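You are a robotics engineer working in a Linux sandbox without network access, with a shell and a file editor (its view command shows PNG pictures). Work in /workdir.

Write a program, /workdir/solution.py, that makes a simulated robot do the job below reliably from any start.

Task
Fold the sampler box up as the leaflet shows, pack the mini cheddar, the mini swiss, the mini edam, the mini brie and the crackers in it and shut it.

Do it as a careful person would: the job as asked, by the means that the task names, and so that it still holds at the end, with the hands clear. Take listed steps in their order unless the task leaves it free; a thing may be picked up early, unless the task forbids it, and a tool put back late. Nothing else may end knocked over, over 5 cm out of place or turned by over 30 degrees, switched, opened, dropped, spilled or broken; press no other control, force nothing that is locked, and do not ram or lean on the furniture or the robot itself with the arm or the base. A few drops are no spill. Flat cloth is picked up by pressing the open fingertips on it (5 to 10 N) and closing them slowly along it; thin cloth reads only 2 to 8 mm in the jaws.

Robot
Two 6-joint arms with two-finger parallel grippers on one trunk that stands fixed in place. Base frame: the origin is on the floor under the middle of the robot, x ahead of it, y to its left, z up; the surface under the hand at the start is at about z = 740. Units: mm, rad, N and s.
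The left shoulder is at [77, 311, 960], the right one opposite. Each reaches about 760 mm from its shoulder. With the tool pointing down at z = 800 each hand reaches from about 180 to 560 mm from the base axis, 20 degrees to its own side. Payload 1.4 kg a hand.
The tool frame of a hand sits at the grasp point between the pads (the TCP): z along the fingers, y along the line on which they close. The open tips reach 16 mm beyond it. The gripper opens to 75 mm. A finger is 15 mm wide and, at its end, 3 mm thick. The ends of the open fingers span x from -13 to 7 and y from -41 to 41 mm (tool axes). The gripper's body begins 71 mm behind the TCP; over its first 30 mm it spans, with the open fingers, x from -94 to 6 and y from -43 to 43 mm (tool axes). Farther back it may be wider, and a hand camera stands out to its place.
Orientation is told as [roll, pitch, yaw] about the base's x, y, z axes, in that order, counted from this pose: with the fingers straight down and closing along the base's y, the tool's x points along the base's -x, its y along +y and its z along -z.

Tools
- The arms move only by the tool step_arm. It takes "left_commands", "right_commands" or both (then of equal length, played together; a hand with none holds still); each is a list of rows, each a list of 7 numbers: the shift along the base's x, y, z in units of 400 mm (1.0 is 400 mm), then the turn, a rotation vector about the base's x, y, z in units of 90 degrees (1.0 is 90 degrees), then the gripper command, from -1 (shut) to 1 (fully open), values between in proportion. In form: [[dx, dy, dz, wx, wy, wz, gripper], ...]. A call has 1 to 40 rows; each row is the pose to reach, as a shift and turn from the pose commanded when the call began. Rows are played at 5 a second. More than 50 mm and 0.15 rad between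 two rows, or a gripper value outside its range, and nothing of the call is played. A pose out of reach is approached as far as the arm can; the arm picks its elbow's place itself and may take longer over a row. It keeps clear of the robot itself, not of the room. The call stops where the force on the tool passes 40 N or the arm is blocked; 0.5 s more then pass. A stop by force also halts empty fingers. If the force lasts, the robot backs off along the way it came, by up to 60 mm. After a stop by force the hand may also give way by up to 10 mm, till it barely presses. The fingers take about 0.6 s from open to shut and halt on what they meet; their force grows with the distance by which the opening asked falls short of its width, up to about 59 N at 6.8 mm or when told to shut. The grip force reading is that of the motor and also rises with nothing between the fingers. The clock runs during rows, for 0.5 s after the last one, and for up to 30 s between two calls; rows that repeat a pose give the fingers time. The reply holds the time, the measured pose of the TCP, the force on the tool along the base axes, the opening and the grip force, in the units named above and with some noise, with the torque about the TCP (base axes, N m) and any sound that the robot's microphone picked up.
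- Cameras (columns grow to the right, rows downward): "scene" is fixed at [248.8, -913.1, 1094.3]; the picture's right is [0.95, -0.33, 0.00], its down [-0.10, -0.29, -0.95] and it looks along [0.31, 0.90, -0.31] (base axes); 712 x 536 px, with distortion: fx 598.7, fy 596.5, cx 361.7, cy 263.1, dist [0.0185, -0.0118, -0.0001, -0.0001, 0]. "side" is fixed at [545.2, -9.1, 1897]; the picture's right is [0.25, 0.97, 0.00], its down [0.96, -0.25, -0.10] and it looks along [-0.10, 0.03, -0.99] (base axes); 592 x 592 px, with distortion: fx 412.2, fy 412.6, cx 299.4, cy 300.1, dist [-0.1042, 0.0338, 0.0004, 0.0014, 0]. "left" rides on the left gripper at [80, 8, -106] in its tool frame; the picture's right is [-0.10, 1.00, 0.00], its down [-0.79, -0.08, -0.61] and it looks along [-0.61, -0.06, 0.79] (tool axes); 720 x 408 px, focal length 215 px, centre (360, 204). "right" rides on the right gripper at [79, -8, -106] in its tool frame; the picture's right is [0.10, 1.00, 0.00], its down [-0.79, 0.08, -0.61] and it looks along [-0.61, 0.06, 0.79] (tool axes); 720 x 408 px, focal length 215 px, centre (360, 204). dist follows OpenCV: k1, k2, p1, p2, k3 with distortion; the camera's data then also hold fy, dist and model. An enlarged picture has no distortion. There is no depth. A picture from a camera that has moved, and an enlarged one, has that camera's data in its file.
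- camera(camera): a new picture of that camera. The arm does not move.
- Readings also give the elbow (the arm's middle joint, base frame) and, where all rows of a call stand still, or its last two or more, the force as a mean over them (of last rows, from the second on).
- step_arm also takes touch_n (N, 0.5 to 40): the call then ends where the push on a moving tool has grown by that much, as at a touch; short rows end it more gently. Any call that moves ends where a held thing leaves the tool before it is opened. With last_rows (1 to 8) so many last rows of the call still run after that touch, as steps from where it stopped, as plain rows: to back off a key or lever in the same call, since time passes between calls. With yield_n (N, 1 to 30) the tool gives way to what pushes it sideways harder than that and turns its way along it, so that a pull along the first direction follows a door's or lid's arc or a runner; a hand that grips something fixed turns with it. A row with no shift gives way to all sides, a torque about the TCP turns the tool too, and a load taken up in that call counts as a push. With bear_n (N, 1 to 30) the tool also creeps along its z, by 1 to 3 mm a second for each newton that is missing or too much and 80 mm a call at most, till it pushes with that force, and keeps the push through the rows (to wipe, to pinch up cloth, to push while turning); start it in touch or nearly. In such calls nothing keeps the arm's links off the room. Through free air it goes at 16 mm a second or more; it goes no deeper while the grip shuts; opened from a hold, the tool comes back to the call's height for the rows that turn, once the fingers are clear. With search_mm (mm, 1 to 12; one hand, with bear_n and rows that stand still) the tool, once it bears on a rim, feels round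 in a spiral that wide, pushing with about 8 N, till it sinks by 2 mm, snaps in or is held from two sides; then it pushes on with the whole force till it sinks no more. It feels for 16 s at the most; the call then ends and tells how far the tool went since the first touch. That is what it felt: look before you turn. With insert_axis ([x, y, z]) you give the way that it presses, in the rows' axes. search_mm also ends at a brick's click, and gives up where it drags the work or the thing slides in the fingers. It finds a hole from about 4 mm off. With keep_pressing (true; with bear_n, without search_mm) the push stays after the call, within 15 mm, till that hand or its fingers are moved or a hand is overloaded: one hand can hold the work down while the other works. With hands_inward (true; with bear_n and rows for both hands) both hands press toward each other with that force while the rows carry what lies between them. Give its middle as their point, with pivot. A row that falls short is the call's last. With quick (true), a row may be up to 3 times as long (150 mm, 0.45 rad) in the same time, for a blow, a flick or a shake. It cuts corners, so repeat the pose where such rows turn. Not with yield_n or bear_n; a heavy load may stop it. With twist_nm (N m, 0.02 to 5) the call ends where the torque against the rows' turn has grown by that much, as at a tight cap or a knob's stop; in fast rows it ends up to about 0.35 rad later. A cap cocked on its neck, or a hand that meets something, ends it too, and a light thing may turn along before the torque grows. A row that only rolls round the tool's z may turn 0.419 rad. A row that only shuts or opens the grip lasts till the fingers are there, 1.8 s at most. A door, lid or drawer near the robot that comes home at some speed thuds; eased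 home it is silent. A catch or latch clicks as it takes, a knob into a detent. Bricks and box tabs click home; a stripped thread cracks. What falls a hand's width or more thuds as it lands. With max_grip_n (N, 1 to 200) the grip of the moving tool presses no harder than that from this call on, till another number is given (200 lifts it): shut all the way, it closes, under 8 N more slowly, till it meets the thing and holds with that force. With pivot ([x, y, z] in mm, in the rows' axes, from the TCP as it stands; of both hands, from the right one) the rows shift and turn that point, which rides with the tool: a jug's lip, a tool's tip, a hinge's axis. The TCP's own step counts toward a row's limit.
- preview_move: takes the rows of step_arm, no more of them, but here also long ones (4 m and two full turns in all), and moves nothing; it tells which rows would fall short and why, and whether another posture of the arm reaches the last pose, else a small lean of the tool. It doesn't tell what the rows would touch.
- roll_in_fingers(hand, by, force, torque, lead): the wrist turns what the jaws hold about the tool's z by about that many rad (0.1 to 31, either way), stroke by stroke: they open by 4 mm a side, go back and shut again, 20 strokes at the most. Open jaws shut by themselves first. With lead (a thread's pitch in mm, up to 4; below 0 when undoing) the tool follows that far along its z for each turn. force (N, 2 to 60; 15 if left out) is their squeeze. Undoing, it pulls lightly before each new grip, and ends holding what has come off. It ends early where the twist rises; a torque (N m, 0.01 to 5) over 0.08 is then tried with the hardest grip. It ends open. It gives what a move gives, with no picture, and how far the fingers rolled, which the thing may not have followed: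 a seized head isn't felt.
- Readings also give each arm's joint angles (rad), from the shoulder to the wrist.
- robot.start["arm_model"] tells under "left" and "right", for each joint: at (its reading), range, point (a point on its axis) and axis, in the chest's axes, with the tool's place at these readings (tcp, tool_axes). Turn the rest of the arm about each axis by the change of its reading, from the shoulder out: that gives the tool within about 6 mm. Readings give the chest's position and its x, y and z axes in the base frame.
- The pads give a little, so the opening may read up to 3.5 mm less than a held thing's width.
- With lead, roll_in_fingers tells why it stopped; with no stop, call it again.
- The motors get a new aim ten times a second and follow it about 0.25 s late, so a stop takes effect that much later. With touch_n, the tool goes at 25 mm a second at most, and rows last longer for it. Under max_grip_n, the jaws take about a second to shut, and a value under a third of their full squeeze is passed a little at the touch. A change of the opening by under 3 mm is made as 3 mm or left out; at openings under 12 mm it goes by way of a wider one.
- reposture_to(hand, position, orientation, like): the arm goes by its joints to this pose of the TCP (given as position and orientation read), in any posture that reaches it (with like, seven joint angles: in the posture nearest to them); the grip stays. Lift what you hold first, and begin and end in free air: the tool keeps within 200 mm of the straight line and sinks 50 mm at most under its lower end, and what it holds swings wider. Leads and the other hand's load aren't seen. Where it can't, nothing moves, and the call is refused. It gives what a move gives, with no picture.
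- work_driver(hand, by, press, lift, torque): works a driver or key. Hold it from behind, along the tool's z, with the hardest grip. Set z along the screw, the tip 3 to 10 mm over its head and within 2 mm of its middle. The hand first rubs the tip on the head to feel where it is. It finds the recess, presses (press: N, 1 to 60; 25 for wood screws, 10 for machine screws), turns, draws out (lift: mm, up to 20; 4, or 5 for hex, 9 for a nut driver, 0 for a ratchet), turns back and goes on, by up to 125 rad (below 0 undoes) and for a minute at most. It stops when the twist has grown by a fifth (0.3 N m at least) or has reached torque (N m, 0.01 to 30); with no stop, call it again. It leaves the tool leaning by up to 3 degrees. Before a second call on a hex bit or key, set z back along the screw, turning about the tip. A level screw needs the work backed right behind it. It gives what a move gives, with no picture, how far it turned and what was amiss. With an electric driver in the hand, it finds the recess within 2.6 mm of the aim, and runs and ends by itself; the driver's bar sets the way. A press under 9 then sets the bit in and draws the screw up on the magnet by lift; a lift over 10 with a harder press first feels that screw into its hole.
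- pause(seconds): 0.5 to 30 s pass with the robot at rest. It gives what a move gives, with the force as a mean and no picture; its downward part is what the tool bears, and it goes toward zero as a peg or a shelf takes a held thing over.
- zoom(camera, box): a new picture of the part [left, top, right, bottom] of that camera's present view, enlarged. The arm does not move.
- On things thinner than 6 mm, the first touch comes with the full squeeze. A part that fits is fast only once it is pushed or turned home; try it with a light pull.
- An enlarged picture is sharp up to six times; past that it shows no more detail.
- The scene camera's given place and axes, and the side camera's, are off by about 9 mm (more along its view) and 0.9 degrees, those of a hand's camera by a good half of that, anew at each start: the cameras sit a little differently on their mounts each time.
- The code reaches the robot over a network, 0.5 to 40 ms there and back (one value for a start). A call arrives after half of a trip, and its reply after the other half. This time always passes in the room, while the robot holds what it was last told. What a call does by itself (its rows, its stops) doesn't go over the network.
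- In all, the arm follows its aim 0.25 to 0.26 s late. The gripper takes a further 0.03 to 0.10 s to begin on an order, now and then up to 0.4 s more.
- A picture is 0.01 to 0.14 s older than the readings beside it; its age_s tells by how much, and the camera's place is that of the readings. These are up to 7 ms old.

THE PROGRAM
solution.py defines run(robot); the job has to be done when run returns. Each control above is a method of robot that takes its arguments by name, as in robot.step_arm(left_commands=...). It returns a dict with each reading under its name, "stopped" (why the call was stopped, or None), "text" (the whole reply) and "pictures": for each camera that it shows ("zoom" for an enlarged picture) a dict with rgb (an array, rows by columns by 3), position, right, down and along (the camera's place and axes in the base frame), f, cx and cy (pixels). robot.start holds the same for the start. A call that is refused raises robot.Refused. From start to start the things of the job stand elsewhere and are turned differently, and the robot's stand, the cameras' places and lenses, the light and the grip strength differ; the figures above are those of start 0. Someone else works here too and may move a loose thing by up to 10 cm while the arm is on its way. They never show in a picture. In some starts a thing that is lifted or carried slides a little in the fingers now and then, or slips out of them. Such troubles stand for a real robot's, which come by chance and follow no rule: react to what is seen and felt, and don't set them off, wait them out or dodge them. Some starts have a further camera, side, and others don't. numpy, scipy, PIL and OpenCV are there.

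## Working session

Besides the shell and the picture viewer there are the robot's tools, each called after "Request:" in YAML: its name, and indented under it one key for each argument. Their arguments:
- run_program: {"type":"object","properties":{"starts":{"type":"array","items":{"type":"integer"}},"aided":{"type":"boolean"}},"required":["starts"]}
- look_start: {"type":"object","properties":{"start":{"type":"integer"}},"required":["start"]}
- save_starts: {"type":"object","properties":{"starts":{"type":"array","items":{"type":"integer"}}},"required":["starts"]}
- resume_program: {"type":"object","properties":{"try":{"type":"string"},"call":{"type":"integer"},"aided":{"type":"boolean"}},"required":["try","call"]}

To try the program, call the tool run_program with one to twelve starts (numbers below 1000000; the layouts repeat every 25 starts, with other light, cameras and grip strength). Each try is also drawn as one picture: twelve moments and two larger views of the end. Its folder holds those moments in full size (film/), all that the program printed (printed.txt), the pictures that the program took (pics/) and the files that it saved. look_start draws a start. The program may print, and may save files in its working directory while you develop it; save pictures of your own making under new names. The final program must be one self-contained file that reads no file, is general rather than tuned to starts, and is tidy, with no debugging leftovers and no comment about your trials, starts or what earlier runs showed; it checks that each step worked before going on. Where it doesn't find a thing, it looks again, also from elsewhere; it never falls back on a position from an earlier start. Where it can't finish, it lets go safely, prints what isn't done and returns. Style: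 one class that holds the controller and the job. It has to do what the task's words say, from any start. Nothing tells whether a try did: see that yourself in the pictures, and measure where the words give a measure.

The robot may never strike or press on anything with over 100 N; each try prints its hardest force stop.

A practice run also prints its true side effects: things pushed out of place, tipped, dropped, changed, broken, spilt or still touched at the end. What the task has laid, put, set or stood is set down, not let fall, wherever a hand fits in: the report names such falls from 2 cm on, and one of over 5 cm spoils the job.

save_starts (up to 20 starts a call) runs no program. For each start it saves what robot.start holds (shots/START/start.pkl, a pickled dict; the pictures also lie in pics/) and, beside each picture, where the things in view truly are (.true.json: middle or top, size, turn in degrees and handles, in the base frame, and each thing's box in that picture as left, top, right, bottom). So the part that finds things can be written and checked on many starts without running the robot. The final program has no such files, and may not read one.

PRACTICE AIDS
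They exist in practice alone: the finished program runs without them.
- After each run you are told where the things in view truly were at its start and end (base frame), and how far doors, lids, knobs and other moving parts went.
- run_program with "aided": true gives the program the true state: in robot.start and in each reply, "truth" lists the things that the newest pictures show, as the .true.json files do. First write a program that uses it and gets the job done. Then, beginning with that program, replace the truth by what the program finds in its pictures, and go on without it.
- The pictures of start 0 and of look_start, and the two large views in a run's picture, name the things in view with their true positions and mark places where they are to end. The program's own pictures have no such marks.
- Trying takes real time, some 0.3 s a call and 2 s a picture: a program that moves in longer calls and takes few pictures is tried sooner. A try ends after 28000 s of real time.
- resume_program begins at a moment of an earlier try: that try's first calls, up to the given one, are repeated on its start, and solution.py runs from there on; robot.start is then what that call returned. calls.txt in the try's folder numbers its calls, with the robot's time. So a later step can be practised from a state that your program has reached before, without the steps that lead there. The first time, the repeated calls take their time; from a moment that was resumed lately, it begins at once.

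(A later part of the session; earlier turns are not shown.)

```bash
cd /workdir && wc -l src/*.py
```

```text
   423 src/geometry.py
   438 src/job.py
   162 src/planner.py
   212 src/rig.py
   182 src/sight.py
   415 src/strokes.py
   483 src/vision.py
  2315 total
```

```bash
cd /workdir && cat src/geometry.py src/rig.py
```

```text
import re
from contextlib import suppress
from copy import copy
from functools import partial
from itertools import combinations, islice, product
from types import SimpleNamespace

import cv2
import numpy as np
from scipy.optimize import least_squares
from scipy.spatial.transform import Rotation

HANDS = ("left", "right")
OTHER = {"left": "right", "right": "left"}
TABLE = 740.0
AHEAD, ACROSS, UP = np.eye(3)
LEVEL = np.array([1.0, 1.0, 0.0])
rad = np.radians


class Setback(Exception):
    """A step did not go as planned."""


class Moved(Setback):
    """The work is not where it was last seen."""


class Stuck(Exception):
    """The job cannot be finished."""


# ------------------------------------------------------------------ vectors
# Where a batch is worked on at once, a number becomes a column (n, 1) and a vector an array (n, 3).


def vec(*parts):
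    return np.concatenate(np.broadcast_arrays(*map(np.atleast_1d, parts)), -1).astype(float)


def dot(a, b):
    return np.sum(a * b, -1, keepdims=True)


def norm(v):
    return np.linalg.norm(v, axis=-1)


def unit(v):
    return v / np.maximum(norm(v), 1e-12)[..., None]


def sin(degrees):
    return np.sin(rad(degrees))


def cos(degrees):
    return np.cos(rad(degrees))


def wrapped(angle):
    return (angle + np.pi) % (2 * np.pi) - np.pi


def ramp(value, low, high):
    return np.clip((value - low) / (high - low), 0, 1)


def turn(v):
    return Rotation.from_rotvec(np.reshape(v, (-1, 3))).as_matrix().reshape(*np.shape(v), 3)


def turn_of(R):
    return Rotation.from_matrix(R).as_rotvec()


def running_turns(R):
    """Rotation vectors of a smooth sequence of rotations, without a jump at half a turn."""
    turns = turn_of(R)
    for i in range(1, len(turns)):
        if norm(turns[i] - turns[i - 1]) > np.pi:
            turns[i] -= 2 * np.pi * unit(turns[i])
    return turns


def apply(R, v):
    return (R @ np.asarray(v, float)[..., None])[..., 0]


def nearest_rotation(M):
    u, _, vt = np.linalg.svd(M)
    return u @ vt


def angle_about(axis, a, b):
    return np.arctan2(dot(axis, np.cross(a, b)), dot(a, b) - dot(a, axis) * dot(b, axis))


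def changed(thing, **fields):
    return SimpleNamespace(**{**vars(thing), **fields})


# ------------------------------------------------------------------ the box and the goods
# A place is (x, y, yaw) on the table. In the box's own frame, x runs across it and y toward the lid.

CARD = 3.0
ITEM_HEIGHT = 22.0
LEAFLET = SimpleNamespace(width=427.0, length=275.0, slope=53.0)


def mirrored(outline, sx, sy=1):
    points = [(sx * x, sy * y) for x, y in outline]
    return points if sx * sy > 0 else points[::-1]


def symmetric(half):
    return half + mirrored(half, -1)


def blank_panels():
    """The panels of the flat blank, each with its parent, a point and the axis of its crease, and its outline."""
    side = [(96.5, -98.2), (149.8, -98.2), (149.8, 98.2), (96.5, 98.2)]
    ear = [(99.7, 98.2), (147.7, 98.2), (147.7, 138.6), (137.5, 158.2), (99.7, 158.2)]
    wing = [(91.8, 161.2), (100.5, 162.8), (109.5, 168.3), (118.8, 178.5), (127.5, 191.5),
            (136.8, 210), (136.8, 322.5), (91.8, 341.2)]
    inner = [(35.3, -212.6), (39, -215.7), (68, -215.7), (71.7, -212.6), (90.5, -212.6), (93.7, -161.3)]
    panels = {
        "base": (None, (0, 0), (0, 0), symmetric([(96.5, -101.6), (96.5, 101.5)])),
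        "front": ("base", (0, -101.6), (-1, 0), symmetric([(98, -154.7), (98, -101.6)])),
        "top": ("front", (0, -154.7), (-1, 0), symmetric([(93.7, -161.3), (94, -154.7)])),
        "inner": ("top", (0, -161.3), (-1, 0), symmetric(inner)),
        "back": ("base", (0, 101.5), (1, 0), symmetric([(96.5, 101.5), (96.5, 154.4)])),
        "lid": ("back", (0, 154.4), (1, 0), symmetric([(92.5, 154.4), (92.5, 347.5)])),
        "flap": ("lid", (0, 347.5), (1, 0), symmetric([(87.3, 347.5), (75.2, 392)])),
    }
    for s, tag in ((1, "+"), (-1, "-")):
        panels["side" + tag] = ("base", (96.5 * s, 0), (0, -s), mirrored(side, s))
        panels["front ear" + tag] = ("side" + tag, (0, -98.2), (-1, 0), mirrored(ear, s, -1))
        panels["back ear" + tag] = ("side" + tag, (0, 98.2), (1, 0), mirrored(ear, s))
        panels["wing" + tag] = ("lid", (91.8 * s, 0), (0, -s), mirrored(wing, s))
    return {name: SimpleNamespace(parent=parent, point=vec(*point, 0), axis=vec(*axis, 0), out=np.cross(UP, vec(*axis, 0)),
                                  outline=np.array(outline, np.float32))
            for name, (parent, point, axis, outline) in panels.items()}


def cuboid(length, width):
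    return SimpleNamespace(outline=np.array(symmetric([(length / 2, -width / 2), (length / 2, width / 2)])),
                           grip=0.0, width=width, turns=(0, 180))


def wedge(width):
    half = [(-37, -6.5), (29, -width / 2), (37, -13.5)]
    return SimpleNamespace(outline=np.array(half + mirrored(half, 1, -1)), grip=8.0, width=0.85 * width, turns=(0,))


PANELS = blank_panels()
CREASES = list(PANELS)[1:]
SIDES, WINGS = ("side+", "side-"), ("wing+", "wing-")
EARS = ("front ear+", "front ear-", "back ear+", "back ear-")
ROLLED = ("front", "top", "inner")
ITEMS = {"crackers": cuboid(75, 42), "edam": wedge(46), "swiss": wedge(46), "brie": wedge(48), "cheddar": cuboid(66, 40)}


def frame_at(place):
    place = np.asarray(place, float)
    return turn(UP * place[..., 2:3]), place * LEVEL + TABLE * UP


def panel_frames(place, angles):
    """Axes and origin of each panel's mid-plane for crease angles in degrees."""
    axes, origin = frame_at(place)
    frames = {"base": (axes, origin + UP * CARD / 2)}
    for name in CREASES:
        panel = PANELS[name]
        R, t = frames[panel.parent]
        axes = R @ turn(panel.axis * rad(angles[name]))
        frames[name] = (axes, t + (R - axes) @ panel.point)
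    return frames


def subtree(name):
    return [name] + [n for child in CREASES if PANELS[child].parent == name for n in subtree(child)]


def rest_angle(folded):
    """The angle to which a crease springs back."""
    return max(0.0, 0.59 * (folded - 10))


# A block is a cuboid: (axes, middle, half sizes).


def panel_block(name, frame):
    low, high = PANELS[name].outline.min(0), PANELS[name].outline.max(0)
    return frame[0], frame[1] + frame[0] @ np.r_[(low + high) / 2, 0], np.r_[(high - low) / 2, CARD / 2]


def item_blocks(name, place, margin=1.0):
    (axes, origin), outline = frame_at(place), ITEMS[name].outline
    cuts = np.linspace(outline[:, 0].min(), outline[:, 0].max(), 2 if len(outline) == 4 else 6)
    edge = np.array(sorted(map(tuple, outline[outline[:, 1] > 0])))
    return [(axes, origin + axes[:, 0] * (a + b) / 2 + UP * ITEM_HEIGHT / 2,
             np.r_[(b - a) / 2, np.interp([a, (a + b) / 2, b], *edge.T).max(), ITEM_HEIGHT / 2] + margin)
            for a, b in zip(cuts, cuts[1:])]


def leaflet_block(place):
    axes, foot = frame_at(place)
    axes = axes @ turn(-ACROSS * rad(LEAFLET.slope))
    return axes, foot + axes @ [LEAFLET.length / 2, 0, -28], vec(LEAFLET.length / 2, LEAFLET.width / 2, 28) + 4


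def block_room(block, centres, radii=0.0):
    """Free room between each ball and a block."""
    axes, middle, half = block
    x, y, z = np.moveaxis(np.abs((centres - middle[..., None, :]) @ axes) - half, -1, 0)
    outside = np.sqrt(np.maximum(x, 0) ** 2 + np.maximum(y, 0) ** 2 + np.maximum(z, 0) ** 2)
    return outside + np.minimum(np.maximum(np.maximum(x, y), z), 0) - radii


# ------------------------------------------------------------------ the arms

DOWN = np.diag([-1.0, 1.0, -1.0])
JOINTS = [0, 1, 3, 4, 5, 6]
TIP = 15.0

# The joints' servos: gain (N m / rad), dead band of friction and its growth with load, flex and play.
GAIN = np.array([80.0, 80.0, 80.0, 10.0, 10.0, 10.0])
BAND = rad([0.38, 0.52, 0.95, 0.78, 0.72, 0.80])
BAND_PER_NM = rad([0.0, 0.10, 0.0, 0.4, 0.6, 0.0])
FLEX_PER_NM = rad([0.06, 0.05, 0.07, 0.6, 0.5, 0.5])
PLAY = rad([0.18, 0.07, 0.03, 0.08, 0.12, 0.11])
HURRY = np.array([0, 0, 0, 0.6, 0.6, 0.6])
STAND_LEAN = rad(-0.8)


def arm_from(model, chest):
    points, axes = np.array(model["point"])[JOINTS] + chest, unit(np.array(model["axis"])[JOINTS])
    return SimpleNamespace(at=np.array(model["at"])[JOINTS], range=np.array(model["range"])[JOINTS], points=points, axes=axes,
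                           tcp=np.array(model["tcp"]) + chest, tool=nearest_rotation(np.array(model["tool_axes"]).T),
                           wrist=points[4] + axes[4] * ((points[5] - points[4]) @ axes[4]),
                           offset=np.zeros(6), stand=(np.eye(3), np.zeros(3)))


def forward(arm, q):
    """Tool place and axes, joint points and joint axes for joint angles of shape (..., 6)."""
    steps = turn((q - arm.at)[..., None] * arm.axes)
    R, t = np.broadcast_to(arm.stand[0], q.shape[:-1] + (3, 3)), arm.stand[1]
    points, axes = [], []
    for i in range(6):
        points.append(R @ arm.points[i] + t)
        axes.append(R @ arm.axes[i])
        R = R @ steps[..., i, :, :]
        t = points[-1] - R @ arm.points[i]
    return R @ arm.tcp + t, R @ arm.tool, np.stack(points, -2), np.stack(axes, -2)


def inverse(arm, p, R):
    """Elbow-up joint angles for poses of the tool, and how far (rad) each stays inside the arm's limits."""
    p, R = (p - arm.stand[1]) @ arm.stand[0], arm.stand[0].T @ R
    normal, foot = arm.axes[1], arm.points[0]
    radial = np.cross(normal, UP)
    wrist = p + R @ (arm.tool.T @ (arm.wrist - arm.tcp))
    swing = angle_about(UP, radial, wrist - foot)
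    back = turn(-swing * UP)
    wrist, rest = apply(back, wrist - foot) + foot, back @ R @ arm.tool.T
    tilt_axis = unit(np.cross(normal, rest @ arm.axes[5])) * np.sign(np.cross(normal, arm.axes[5]) @ arm.axes[4])
    pitch = angle_about(normal, arm.axes[4], tilt_axis)
    rest = turn(-pitch * normal) @ rest
    tilt = angle_about(arm.axes[4], arm.axes[5], rest @ arm.axes[5])
    rest = turn(-tilt * arm.axes[4]) @ rest
    roll = angle_about(arm.axes[5], arm.tool[:, 0], rest @ arm.tool[:, 0])

    def flat(v):
        return dot(v, radial) - 1j * dot(v, UP)

    upper, fore = flat(arm.points[2] - arm.points[1]), flat(arm.points[3] - arm.points[2])
    goal = flat(wrist - arm.points[1]) - flat(arm.wrist - arm.points[3]) * np.exp(1j * pitch)
    cosine = (abs(goal) ** 2 - abs(upper) ** 2 - abs(fore) ** 2) / (2 * abs(upper) * abs(fore))
    bend = np.arccos(np.clip(cosine, -1, 1))
    elbow = bend - np.angle(fore / upper)
    shoulder = np.angle(goal / (upper + fore * np.exp(1j * elbow)))
    middle = arm.range.mean(1)
    q = middle + wrapped(arm.at + vec(swing * arm.axes[0][2], shoulder, elbow, pitch - shoulder - elbow, tilt, roll) - middle)
    return q, np.minimum(joint_room(arm, q), np.where(cosine < 1, bend - 0.2, 0.8 - cosine)[..., 0])


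def joint_room(arm, q):
    return np.minimum(q - arm.range[:, 0], arm.range[:, 1] - q).min(-1)


def gravity_torque(arm, q):
    p, R, points, axes = forward(arm, q)
    masses = ((1, (points[..., 1, :] + points[..., 2, :]) / 2, 1.47), (2, (points[..., 2, :] + points[..., 3, :]) / 2, 0.98),
              (3, (points[..., 3, :] + points[..., 4, :]) / 2, 0.47), (4, points[..., 5, :], 0.40),
              (5, p + R @ vec(-35, 0, -90), 0.70))
    lever = np.cross(UP, axes)
    return sum(-9.81e-3 * kg * np.sum(lever * (centre[..., None, :] - points), -1) * (np.arange(6) <= link)
               for link, centre, kg in masses)


def push_offsets(arm, q, pushes):
    """How far the joint commands must lead for the tool to give a force (N) and a torque about the TCP (N mm)."""
    p, _, points, axes = forward(arm, q)
    torques = np.cross(p[..., None, :] - points, pushes[..., None, :3]) + pushes[..., None, 3:]
    return np.sum(axes * torques, -1) / 1000 * (1 / GAIN + FLEX_PER_NM)


def finger_balls(side):
    """Balls (x, y, z, radius, side) in the tool's frame that fill a shut finger."""
    balls = []
    for z in (14, 8, 1, -8, -19, -32, -52):
        r, heel = 1.5 + 0.15 * (15 - z), np.interp(z, [-44, -35, -20, 0, 16], [-95, -62, -40, -20, -7])
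        balls += [(x, side * r, z, r, side) for x in np.linspace(heel + r, 7 - r, int((7 - heel) / max(2 * r, 8)) + 1)]
    return balls


HAND_BALLS = np.array(finger_balls(1) + finger_balls(-1) + [(x, y, -78, 22, 0) for x in (-75, -45, -15) for y in (-22, 22)]
                      + [(-45, 0, z, 32, 0) for z in (-110, -145, -180)]
                      + [(15, 0, -122, 12, 0), (45, 0, -122, 12, 0), (87, 0, -117, 22, 0)])
IS_TIP = HAND_BALLS[:, 2] > 0
GUARD_BALLS = np.array([(-45, 0, -166, 35), (-45, 0, -125, 35), (80, 0, -110, 18)]
                       + [(x, y, -80, 30) for x in (-70, -18) for y in (-20, 20)]
                       + [(-5, y, z, 22) for y in (-20, 20) for z in (0, -40)], float)
CHEST = (np.eye(3), vec(-13, 0, 847.5), vec(187, 430, 47.5))


def hand_balls(p, R, gap):
    """Centres (..., n, 3) and radii of balls that fill the hand."""
    local = HAND_BALLS[:, :3] + (gap * HAND_BALLS[:, 4] / 2)[..., None] * ACROSS
    return p[..., None, :] + local @ np.swapaxes(R, -1, -2), HAND_BALLS[:, 3]


def arm_balls(arm, q):
    """Balls that cover the arm and half the room that it keeps from the other one."""
    p, R, points, axes = forward(arm, q)
    normal, wrist = axes[..., 1, :], points[..., 4, :]
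    shoulder, elbow, fore = (points[..., i, :] - normal * dot(points[..., i, :] - wrist, normal) for i in (1, 2, 3))
    crook = elbow + 30 * np.cross(unit(fore - elbow), normal)
    links = ([(shoulder + u * (elbow - shoulder), 56) for u in (0.5, 0.7, 0.85)] + [(elbow, 68), (fore, 54), (wrist, 48)]
             + [(crook + u * (fore - crook), 45) for u in np.arange(0.15, 0.95, 0.15)] + [((fore + wrist) / 2, 48)])
    hand = p[..., None, :] + GUARD_BALLS[:, :3] @ np.swapaxes(R, -1, -2)
    return np.concatenate([np.stack([c for c, _ in links], -2), hand], -2), np.r_[[r for _, r in links], GUARD_BALLS[:, 3]]


def apart(first, second):
    """Free room between two sets of balls."""
    (a, a_radii), (b, b_radii) = first, second
    squares = dot(a, a) + np.swapaxes(dot(b, b), -1, -2) - 2 * a @ np.swapaxes(b, -1, -2)
    return (np.sqrt(np.maximum(squares, 0)) - (a_radii[:, None] + b_radii)).min((-1, -2))


def chest_room(balls):
    return block_room(CHEST, *balls)[..., 3:].min(-1)


# ------------------------------------------------------------------ strokes
# A stroke is a list of keys. A key's angles are those that the box's creases have when the hand is there.


def key(tip, R, gap, push=0.0, step=6.0, touch=(0, 0), angles=None, couple=0.0, opening=None):
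    """A pose on a stroke: the spot touch (tool x, finger -1, 0 or 1) of the fingertips is at tip and pushes."""
    offset, push = vec(touch[0], touch[1] * gap / 2, TIP), push * np.ones(3)
    wrench = np.concatenate(np.broadcast_arrays(push, np.cross(apply(R, offset), push) + couple), -1)
    return SimpleNamespace(tip=tip, R=R, offset=offset, push=wrench, gap=gap, opening=gap if opening is None else opening,
                           step=step, angles=angles or {})


def key_row(k, i):
    """One key, or several, out of a batch."""
    def row(value):
        return value if np.ndim(value) < 2 else value[i, 0] if np.ndim(i) == 0 and value.shape[1] == 1 else value[i]

    fields = {name: row(value) for name, value in vars(k).items() if name not in ("R", "angles")}
    return SimpleNamespace(**fields, R=k.R[i] if k.R.ndim > 2 else k.R, angles={name: row(a) for name, a in k.angles.items()})


def raised(k, height, shift=0.0, step=18.0):
    return changed(k, tip=k.tip + height * UP + shift, step=step)


def pushing(k, share):
    return changed(k, push=share * k.push)


def hand_axes(closing, lean=0.0, pitch=0.0, flip=1, skew=0.0):
    """Tool axes with the finger flip on the side closing, the hand leaning to that side and pitched to its camera."""
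    closing = apply(turn(UP * rad(skew)), unit(closing * LEVEL))
    along = np.cross(UP, closing)
    upright = np.stack(np.broadcast_arrays(flip * along, flip * closing, -UP), -1)
    return turn(along * rad(lean)) @ upright @ turn(-ACROSS * rad(pitch))


def low_corner(pitch):
    """The tool x of the fingertips' lowest spot."""
    return np.interp(pitch, [-4, 4], [-5, 5.5])


def spread(values, weight=0.0, best=0.0):
    """Choices with their costs."""
    return {v: weight * abs(v - best) for v in values}


def merit(margin):
    return 4 * np.minimum(margin, 1) + 0.5 * np.clip(margin - 1, 0, 1.5)


def plan_of(strokes=(), margin=-np.inf, cost=0.0):
    """Strokes that go together; a margin of 1 is enough."""
    return SimpleNamespace(strokes=strokes, margin=margin, score=merit(margin) - cost)


def best_plan(plans):
    return max(plans, key=lambda plan: plan.score, default=plan_of())


def best_alone(strokes):
    return best_plan(plan_of([s], s.margin, s.cost) for s in strokes)


def step(label, home, plan, action):
    """A step of the job: home is where the box best lies for it, and plan gives the strokes for action."""
    return SimpleNamespace(label=label, home=home, plan=plan, action=action)
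from vision import *


class Rig:
    def __init__(self, robot):
        self.robot, self.reply = robot, robot.start
        chest, models = np.array(robot.start["chest position"]), robot.start["arm_model"]
        self.nominal, self.arms = ({h: arm_from(models[h], chest) for h in HANDS} for _ in range(2))
        self.command = {h: self.read_joints(h) for h in HANDS}
        self.opening = {h: self.gap(h) for h in HANDS}
        self.pushes, self.trim, self.leads = ({h: np.zeros(6) for h in HANDS} for _ in range(3))
        self.bands, self.adrift = dict.fromkeys(HANDS, BAND), set()
        self.stands = {h: self.arms[h].stand for h in HANDS}
        self.cameras, self.mounts, self.gains = robot.start["pictures"], {}, {}
        for name, picture in self.cameras.items():
            R, t = camera_of(picture)
            p, tool = self.read_pose(name) if name in HANDS else (np.zeros(3), np.eye(3))
            self.mounts[name] = (tool.T @ R, tool.T @ (t - p))
        self.fixed = [name for name in self.cameras if name not in HANDS]
        self.place, self.angles = None, dict.fromkeys(CREASES, 0.0)
        self.table, self.furniture, self.items = None, [], {}
        self.carrying, self.working, self.clicked = None, HANDS[0], False
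        self.tried, self.shunned, self.chance = {}, [], np.random.default_rng(0)

    # ---- readings

    def read_pose(self, h):
        return np.array(self.reply[h + "_position"]), Rotation.from_euler("xyz", self.reply[h + "_orientation"]).as_matrix() @ DOWN

    def read_joints(self, h):
        """The read joint angles, refined by the read tool pose."""
        (p, R), q = self.read_pose(h), np.array(self.reply[h + "_joint angles"])[JOINTS]
        here, axes_here, points, axes = forward(self.nominal[h], q)
        J = np.vstack([np.cross(axes, here - points).T, 130 * axes.T])
        return q + np.linalg.solve(J.T @ J + 150 ** 2 * np.eye(6), J.T @ np.r_[p - here, 130 * turn_of(R @ axes_here.T)])

    def joints(self, h):
        """The true joint angles: the read ones with their offsets, flex and play."""
        q = self.read_joints(h)
        lag = self.command[h] - q
        load = GAIN * (lag - np.clip(lag, -1.5 * BAND, 1.5 * BAND))
        return q + self.arms[h].offset + FLEX_PER_NM * (gravity_torque(self.arms[h], q) - load) - PLAY * np.tanh(2 * lag / BAND)

    def pose(self, h):
        return forward(self.arms[h], self.joints(h))[:2]

    def gap(self, h):
        return self.reply[h + "_finger_gap"]

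    def miss(self, h, k):
        p, R = self.pose(h)
        return p + R @ k.offset - k.tip

    def camera_pose(self, name):
        (p, tool), (R, t) = self.pose(name) if name in HANDS else (np.zeros(3), np.eye(3)), self.mounts[name]
        return tool @ R, p + tool @ t

    def look(self, name, points=None, margin=12):
        """A picture and its camera's pose; with points, an enlarged one that frames them."""
        pose = self.camera_pose(name)
        if points is None:
            picture = self.call("camera", camera=name)["pictures"][name]
        else:
            size = np.array(self.cameras[name]["rgb"].shape[1::-1], float)
            uv = project(self.cameras[name], pose, np.asarray(points))
            low, high = np.clip(uv.min(0) - margin, 0, size), np.clip(uv.max(0) + margin, 0, size)
            half = size * np.clip(((high - low) / size).max(), 1 / 6, 1) / 2
            centre = np.clip((low + high) / 2, half, size - half)
            picture = self.call("zoom", camera=name, box=[int(v) for v in np.r_[centre - half, centre + half]])["pictures"]["zoom"]
        return {**picture, "rgb": (picture["rgb"] * self.gains.get(name, 1.0)).astype(np.float32)}, pose

    # ---- control

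    def call(self, name, **arguments):
        try:
            reply = getattr(self.robot, name)(**arguments)
        except self.robot.Refused as refusal:
            raise Setback(str(refusal)) from refusal
        if "left_position" in reply:
            self.reply = reply
        self.clicked |= bool(re.search("heard.*click", reply["text"]))
        return reply

    def anchor(self, h):
        """After a stop the robot's commanded pose is known only roughly; this sets it afresh."""
        p, R = forward(self.nominal[h], self.command[h])[:2]
        self.call("reposture_to", hand=h, position=p.tolist(), orientation=Rotation.from_matrix(R @ DOWN).as_euler("xyz").tolist(),
                  like=np.insert(self.command[h], 2, 0).tolist())
        self.adrift.discard(h)

    def commands_for(self, h, path, pushes=None):
        """Joint commands that lead the true joints along path against friction and give the pushes."""
        arm, here = self.arms[h], self.joints(h)
        weight = gravity_torque(arm, path)
        leads = []
        for q in path:
            moving = np.abs(q - here) > rad(0.08)
            self.leads[h] = np.where(moving, np.sign(q - here), 0.7 * self.leads[h])
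            here = np.where(moving, q, here)
            leads.append(self.leads[h])
        commands = (path - arm.offset - FLEX_PER_NM * weight + self.trim[h]
                    + np.array(leads) * (self.bands[h] + BAND_PER_NM * np.abs(weight) + PLAY)
                    + (0 if pushes is None else push_offsets(arm, path, pushes)))
        commands[:-1] += HURRY * np.diff(path, axis=0)
        return np.clip(commands, arm.range[:, 0] + 0.01, arm.range[:, 1] - 0.01)

    def learn(self, h, before, most=7.0, unloaded=False):
        """Take from the last move what the joints need beyond their friction, up to a force of most (N)."""
        arm, q = self.arms[h], self.read_joints(h)
        band = self.bands[h] + BAND_PER_NM * np.abs(gravity_torque(arm, q))
        stretch = 1 + GAIN * FLEX_PER_NM
        drive = self.command[h] - q - (push_offsets(arm, q, self.pushes[h]) + self.trim[h]) / stretch
        way = np.sign(self.leads[h]) * ((q - before) * self.leads[h] > rad(0.15))
        surplus = np.where(way != 0, drive - way * band, drive - np.clip(drive, -band, band))
        if unloaded:
            self.bands[h] = np.clip(self.bands[h] + 0.15 * way * surplus, 0.5 * BAND, 2 * BAND)
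        p, _, points, axes = forward(arm, q)
        limit = most * norm(np.cross(axes, p - points)) / 1000 / GAIN + rad(0.5)
        self.trim[h] = np.clip(self.trim[h] + 0.75 * stretch * surplus, -limit, limit)

    def play(self, plans, hold=0, **options):
        """Play {hand: (joint commands, openings)} in step, with hold more rows at the end."""
        count = max(len(q) for q, _ in plans.values())
        todo = {h: np.c_[q, np.broadcast_to(gaps, len(q))][np.minimum(np.arange(count + hold), len(q) - 1)]
                for h, (q, gaps) in plans.items()}
        for _ in range(30):
            todo, arguments = self.split_rows(todo), {}
            for h, rows in todo.items():
                (p0, R0), (p, R) = (forward(self.nominal[h], q)[:2] for q in (self.command[h], rows[:40, :6]))
                arguments[h + "_commands"] = np.c_[(p - p0) / 400, running_turns(R @ R0.T) / (np.pi / 2),
                                                   np.clip(rows[:40, 6] / 37.5 - 1, -1, 1)].tolist()
            if "short" in self.call("preview_move", **arguments)["text"]:
                raise Setback("the arm has no room for its move")
            stopped, played = self.call("step_arm", **arguments, **options)["stopped"], len(p)
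            if stopped:
                played = min(int(re.search(r"row (\d+)|$", stopped).group(1) or played), played) - 1
            for h, rows in todo.items():
                self.command[h], self.opening[h] = rows[max(played - 1, 0), :6], rows[max(played - 1, 0), 6]
                todo[h] = rows[played:]
            if stopped:
                # A stop cancels the lead of both hands. Card that slips from the fingers, or holds them up, is no reason to give up.
                wanted, self.command, self.adrift = self.command, {h: self.read_joints(h) for h in HANDS}, set(HANDS)
                blocked = "blocked" in stopped and played == len(p) - 1 and any(self.pushes[h].any() for h in todo)
                if self.carrying or not (blocked or "left the tool" in stopped):
                    self.pushes, self.trim = ({h: np.zeros(6) for h in HANDS} for _ in range(2))
                    raise Setback(stopped)
                for h in set(HANDS) - set(todo):
                    if self.pushes[h].any():
                        self.play({h: (wanted[h][None], self.opening[h])}, 1)
                for h in todo if blocked else ():
                    todo[h], self.pushes[h] = todo[h][1:], np.zeros(6)
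            if not any(map(len, todo.values())):
                return
        raise Setback("the arm keeps stopping")

    def split_rows(self, todo):
        table = {h: np.vstack([np.r_[self.command[h], self.opening[h]], rows]) for h, rows in todo.items()}
        parts = 1
        for h, rows in table.items():
            p, R = forward(self.arms[h], rows[:, :6])[:2]
            turns = norm(turn_of(R[1:] @ R[:-1].transpose(0, 2, 1)))
            parts = np.maximum(parts, np.ceil(np.maximum(norm(np.diff(p, axis=0)) / 45, turns / 0.14)))
        times = np.concatenate([i + np.arange(1, n + 1) / n for i, n in enumerate(parts)])
        return {h: np.array([np.interp(times, np.arange(len(rows)), c) for c in rows.T]).T for h, rows in table.items()}

    def joint_line(self, h, start, goal):
        p, R = forward(self.arms[h], np.linspace(start, goal, 9))[:2]
        span = max(norm(np.diff(p, axis=0)).max() / 32, norm(turn_of(R[1:] @ R[:-1].transpose(0, 2, 1))).max() / 0.125)
        return np.linspace(start, goal, int(8 * span) + 2)[1:]

    def path_for(self, h, keys):
        """Joint angles, pushes and openings that lead from the present pose through the keys."""
        (p, R), gap, push = self.pose(h), self.opening[h], self.pushes[h]
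        rows = []
        for k in keys:
            start, spin = p + R @ k.offset, turn_of(k.R @ R.T)
            count = int(max(1, norm(k.tip - start) / k.step, norm(spin) / 0.1, norm((k.push - push)[:3]) / 7) + 0.7)
            for u in np.arange(1, count + 1) / count:
                axes = turn(spin * u) @ R
                rows.append((start + (k.tip - start) * u - axes @ k.offset, axes, gap + (k.opening - gap) * u, push + (k.push - push) * u))
            p, R, gap, push = k.tip - k.R @ k.offset, k.R, k.opening, k.push
        p, R, gaps, pushes = map(np.array, zip(*rows))
        return inverse(self.arms[h], p, R)[0], pushes, gaps

    def follow(self, strokes, hold=0, every=0, unloaded=False, most=7.0, patience=0, **options):
        """Lead hands through their keys; with every, correct the lead after each so many rows and wait for a late hand."""
        paths = {h: self.path_for(h, keys) for h, keys in strokes.items()}
        count = max(len(path[0]) for path in paths.values())
        for rows in np.array_split(np.arange(count), -(-count // every) if every else 1):
            for _ in range(1 + patience):
                plans, aims, before = {}, {}, {h: self.read_joints(h) for h in paths}
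                for h, path in paths.items():
                    q, pushes, gaps = (part[np.minimum(rows, len(part) - 1)] for part in path)
                    plans[h], self.pushes[h] = (self.commands_for(h, q, pushes), gaps), pushes[-1]
                    aims[h] = forward(self.arms[h], q[-1])[0]
                self.play(plans, hold * (rows[-1] == count - 1), **options)
                for h in paths if every else ():
                    self.learn(h, before[h], most, unloaded)
                misses = np.array([self.pose(h)[0] - aims[h] for h in paths])
                # A hand that is held up would strike the table when it comes free.
                if norm(misses).max() < 4.5 or misses[:, 2].max() > 12:
                    break
                rows = rows[-1:]
            if patience and (norm(misses).max() > 20 or misses[:, 2].max() > 12):
                raise Setback("the hand is held off its way")

    def settle(self, h, k, tolerance=1.0, tries=4, unloaded=True, most=7.0):
        """Take out what friction has left of the way to a key."""
        for _ in range(tries):
            if norm(self.miss(h, k)) < tolerance:
                break
            self.follow({h: [k]}, 1, 8, unloaded, most)
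```

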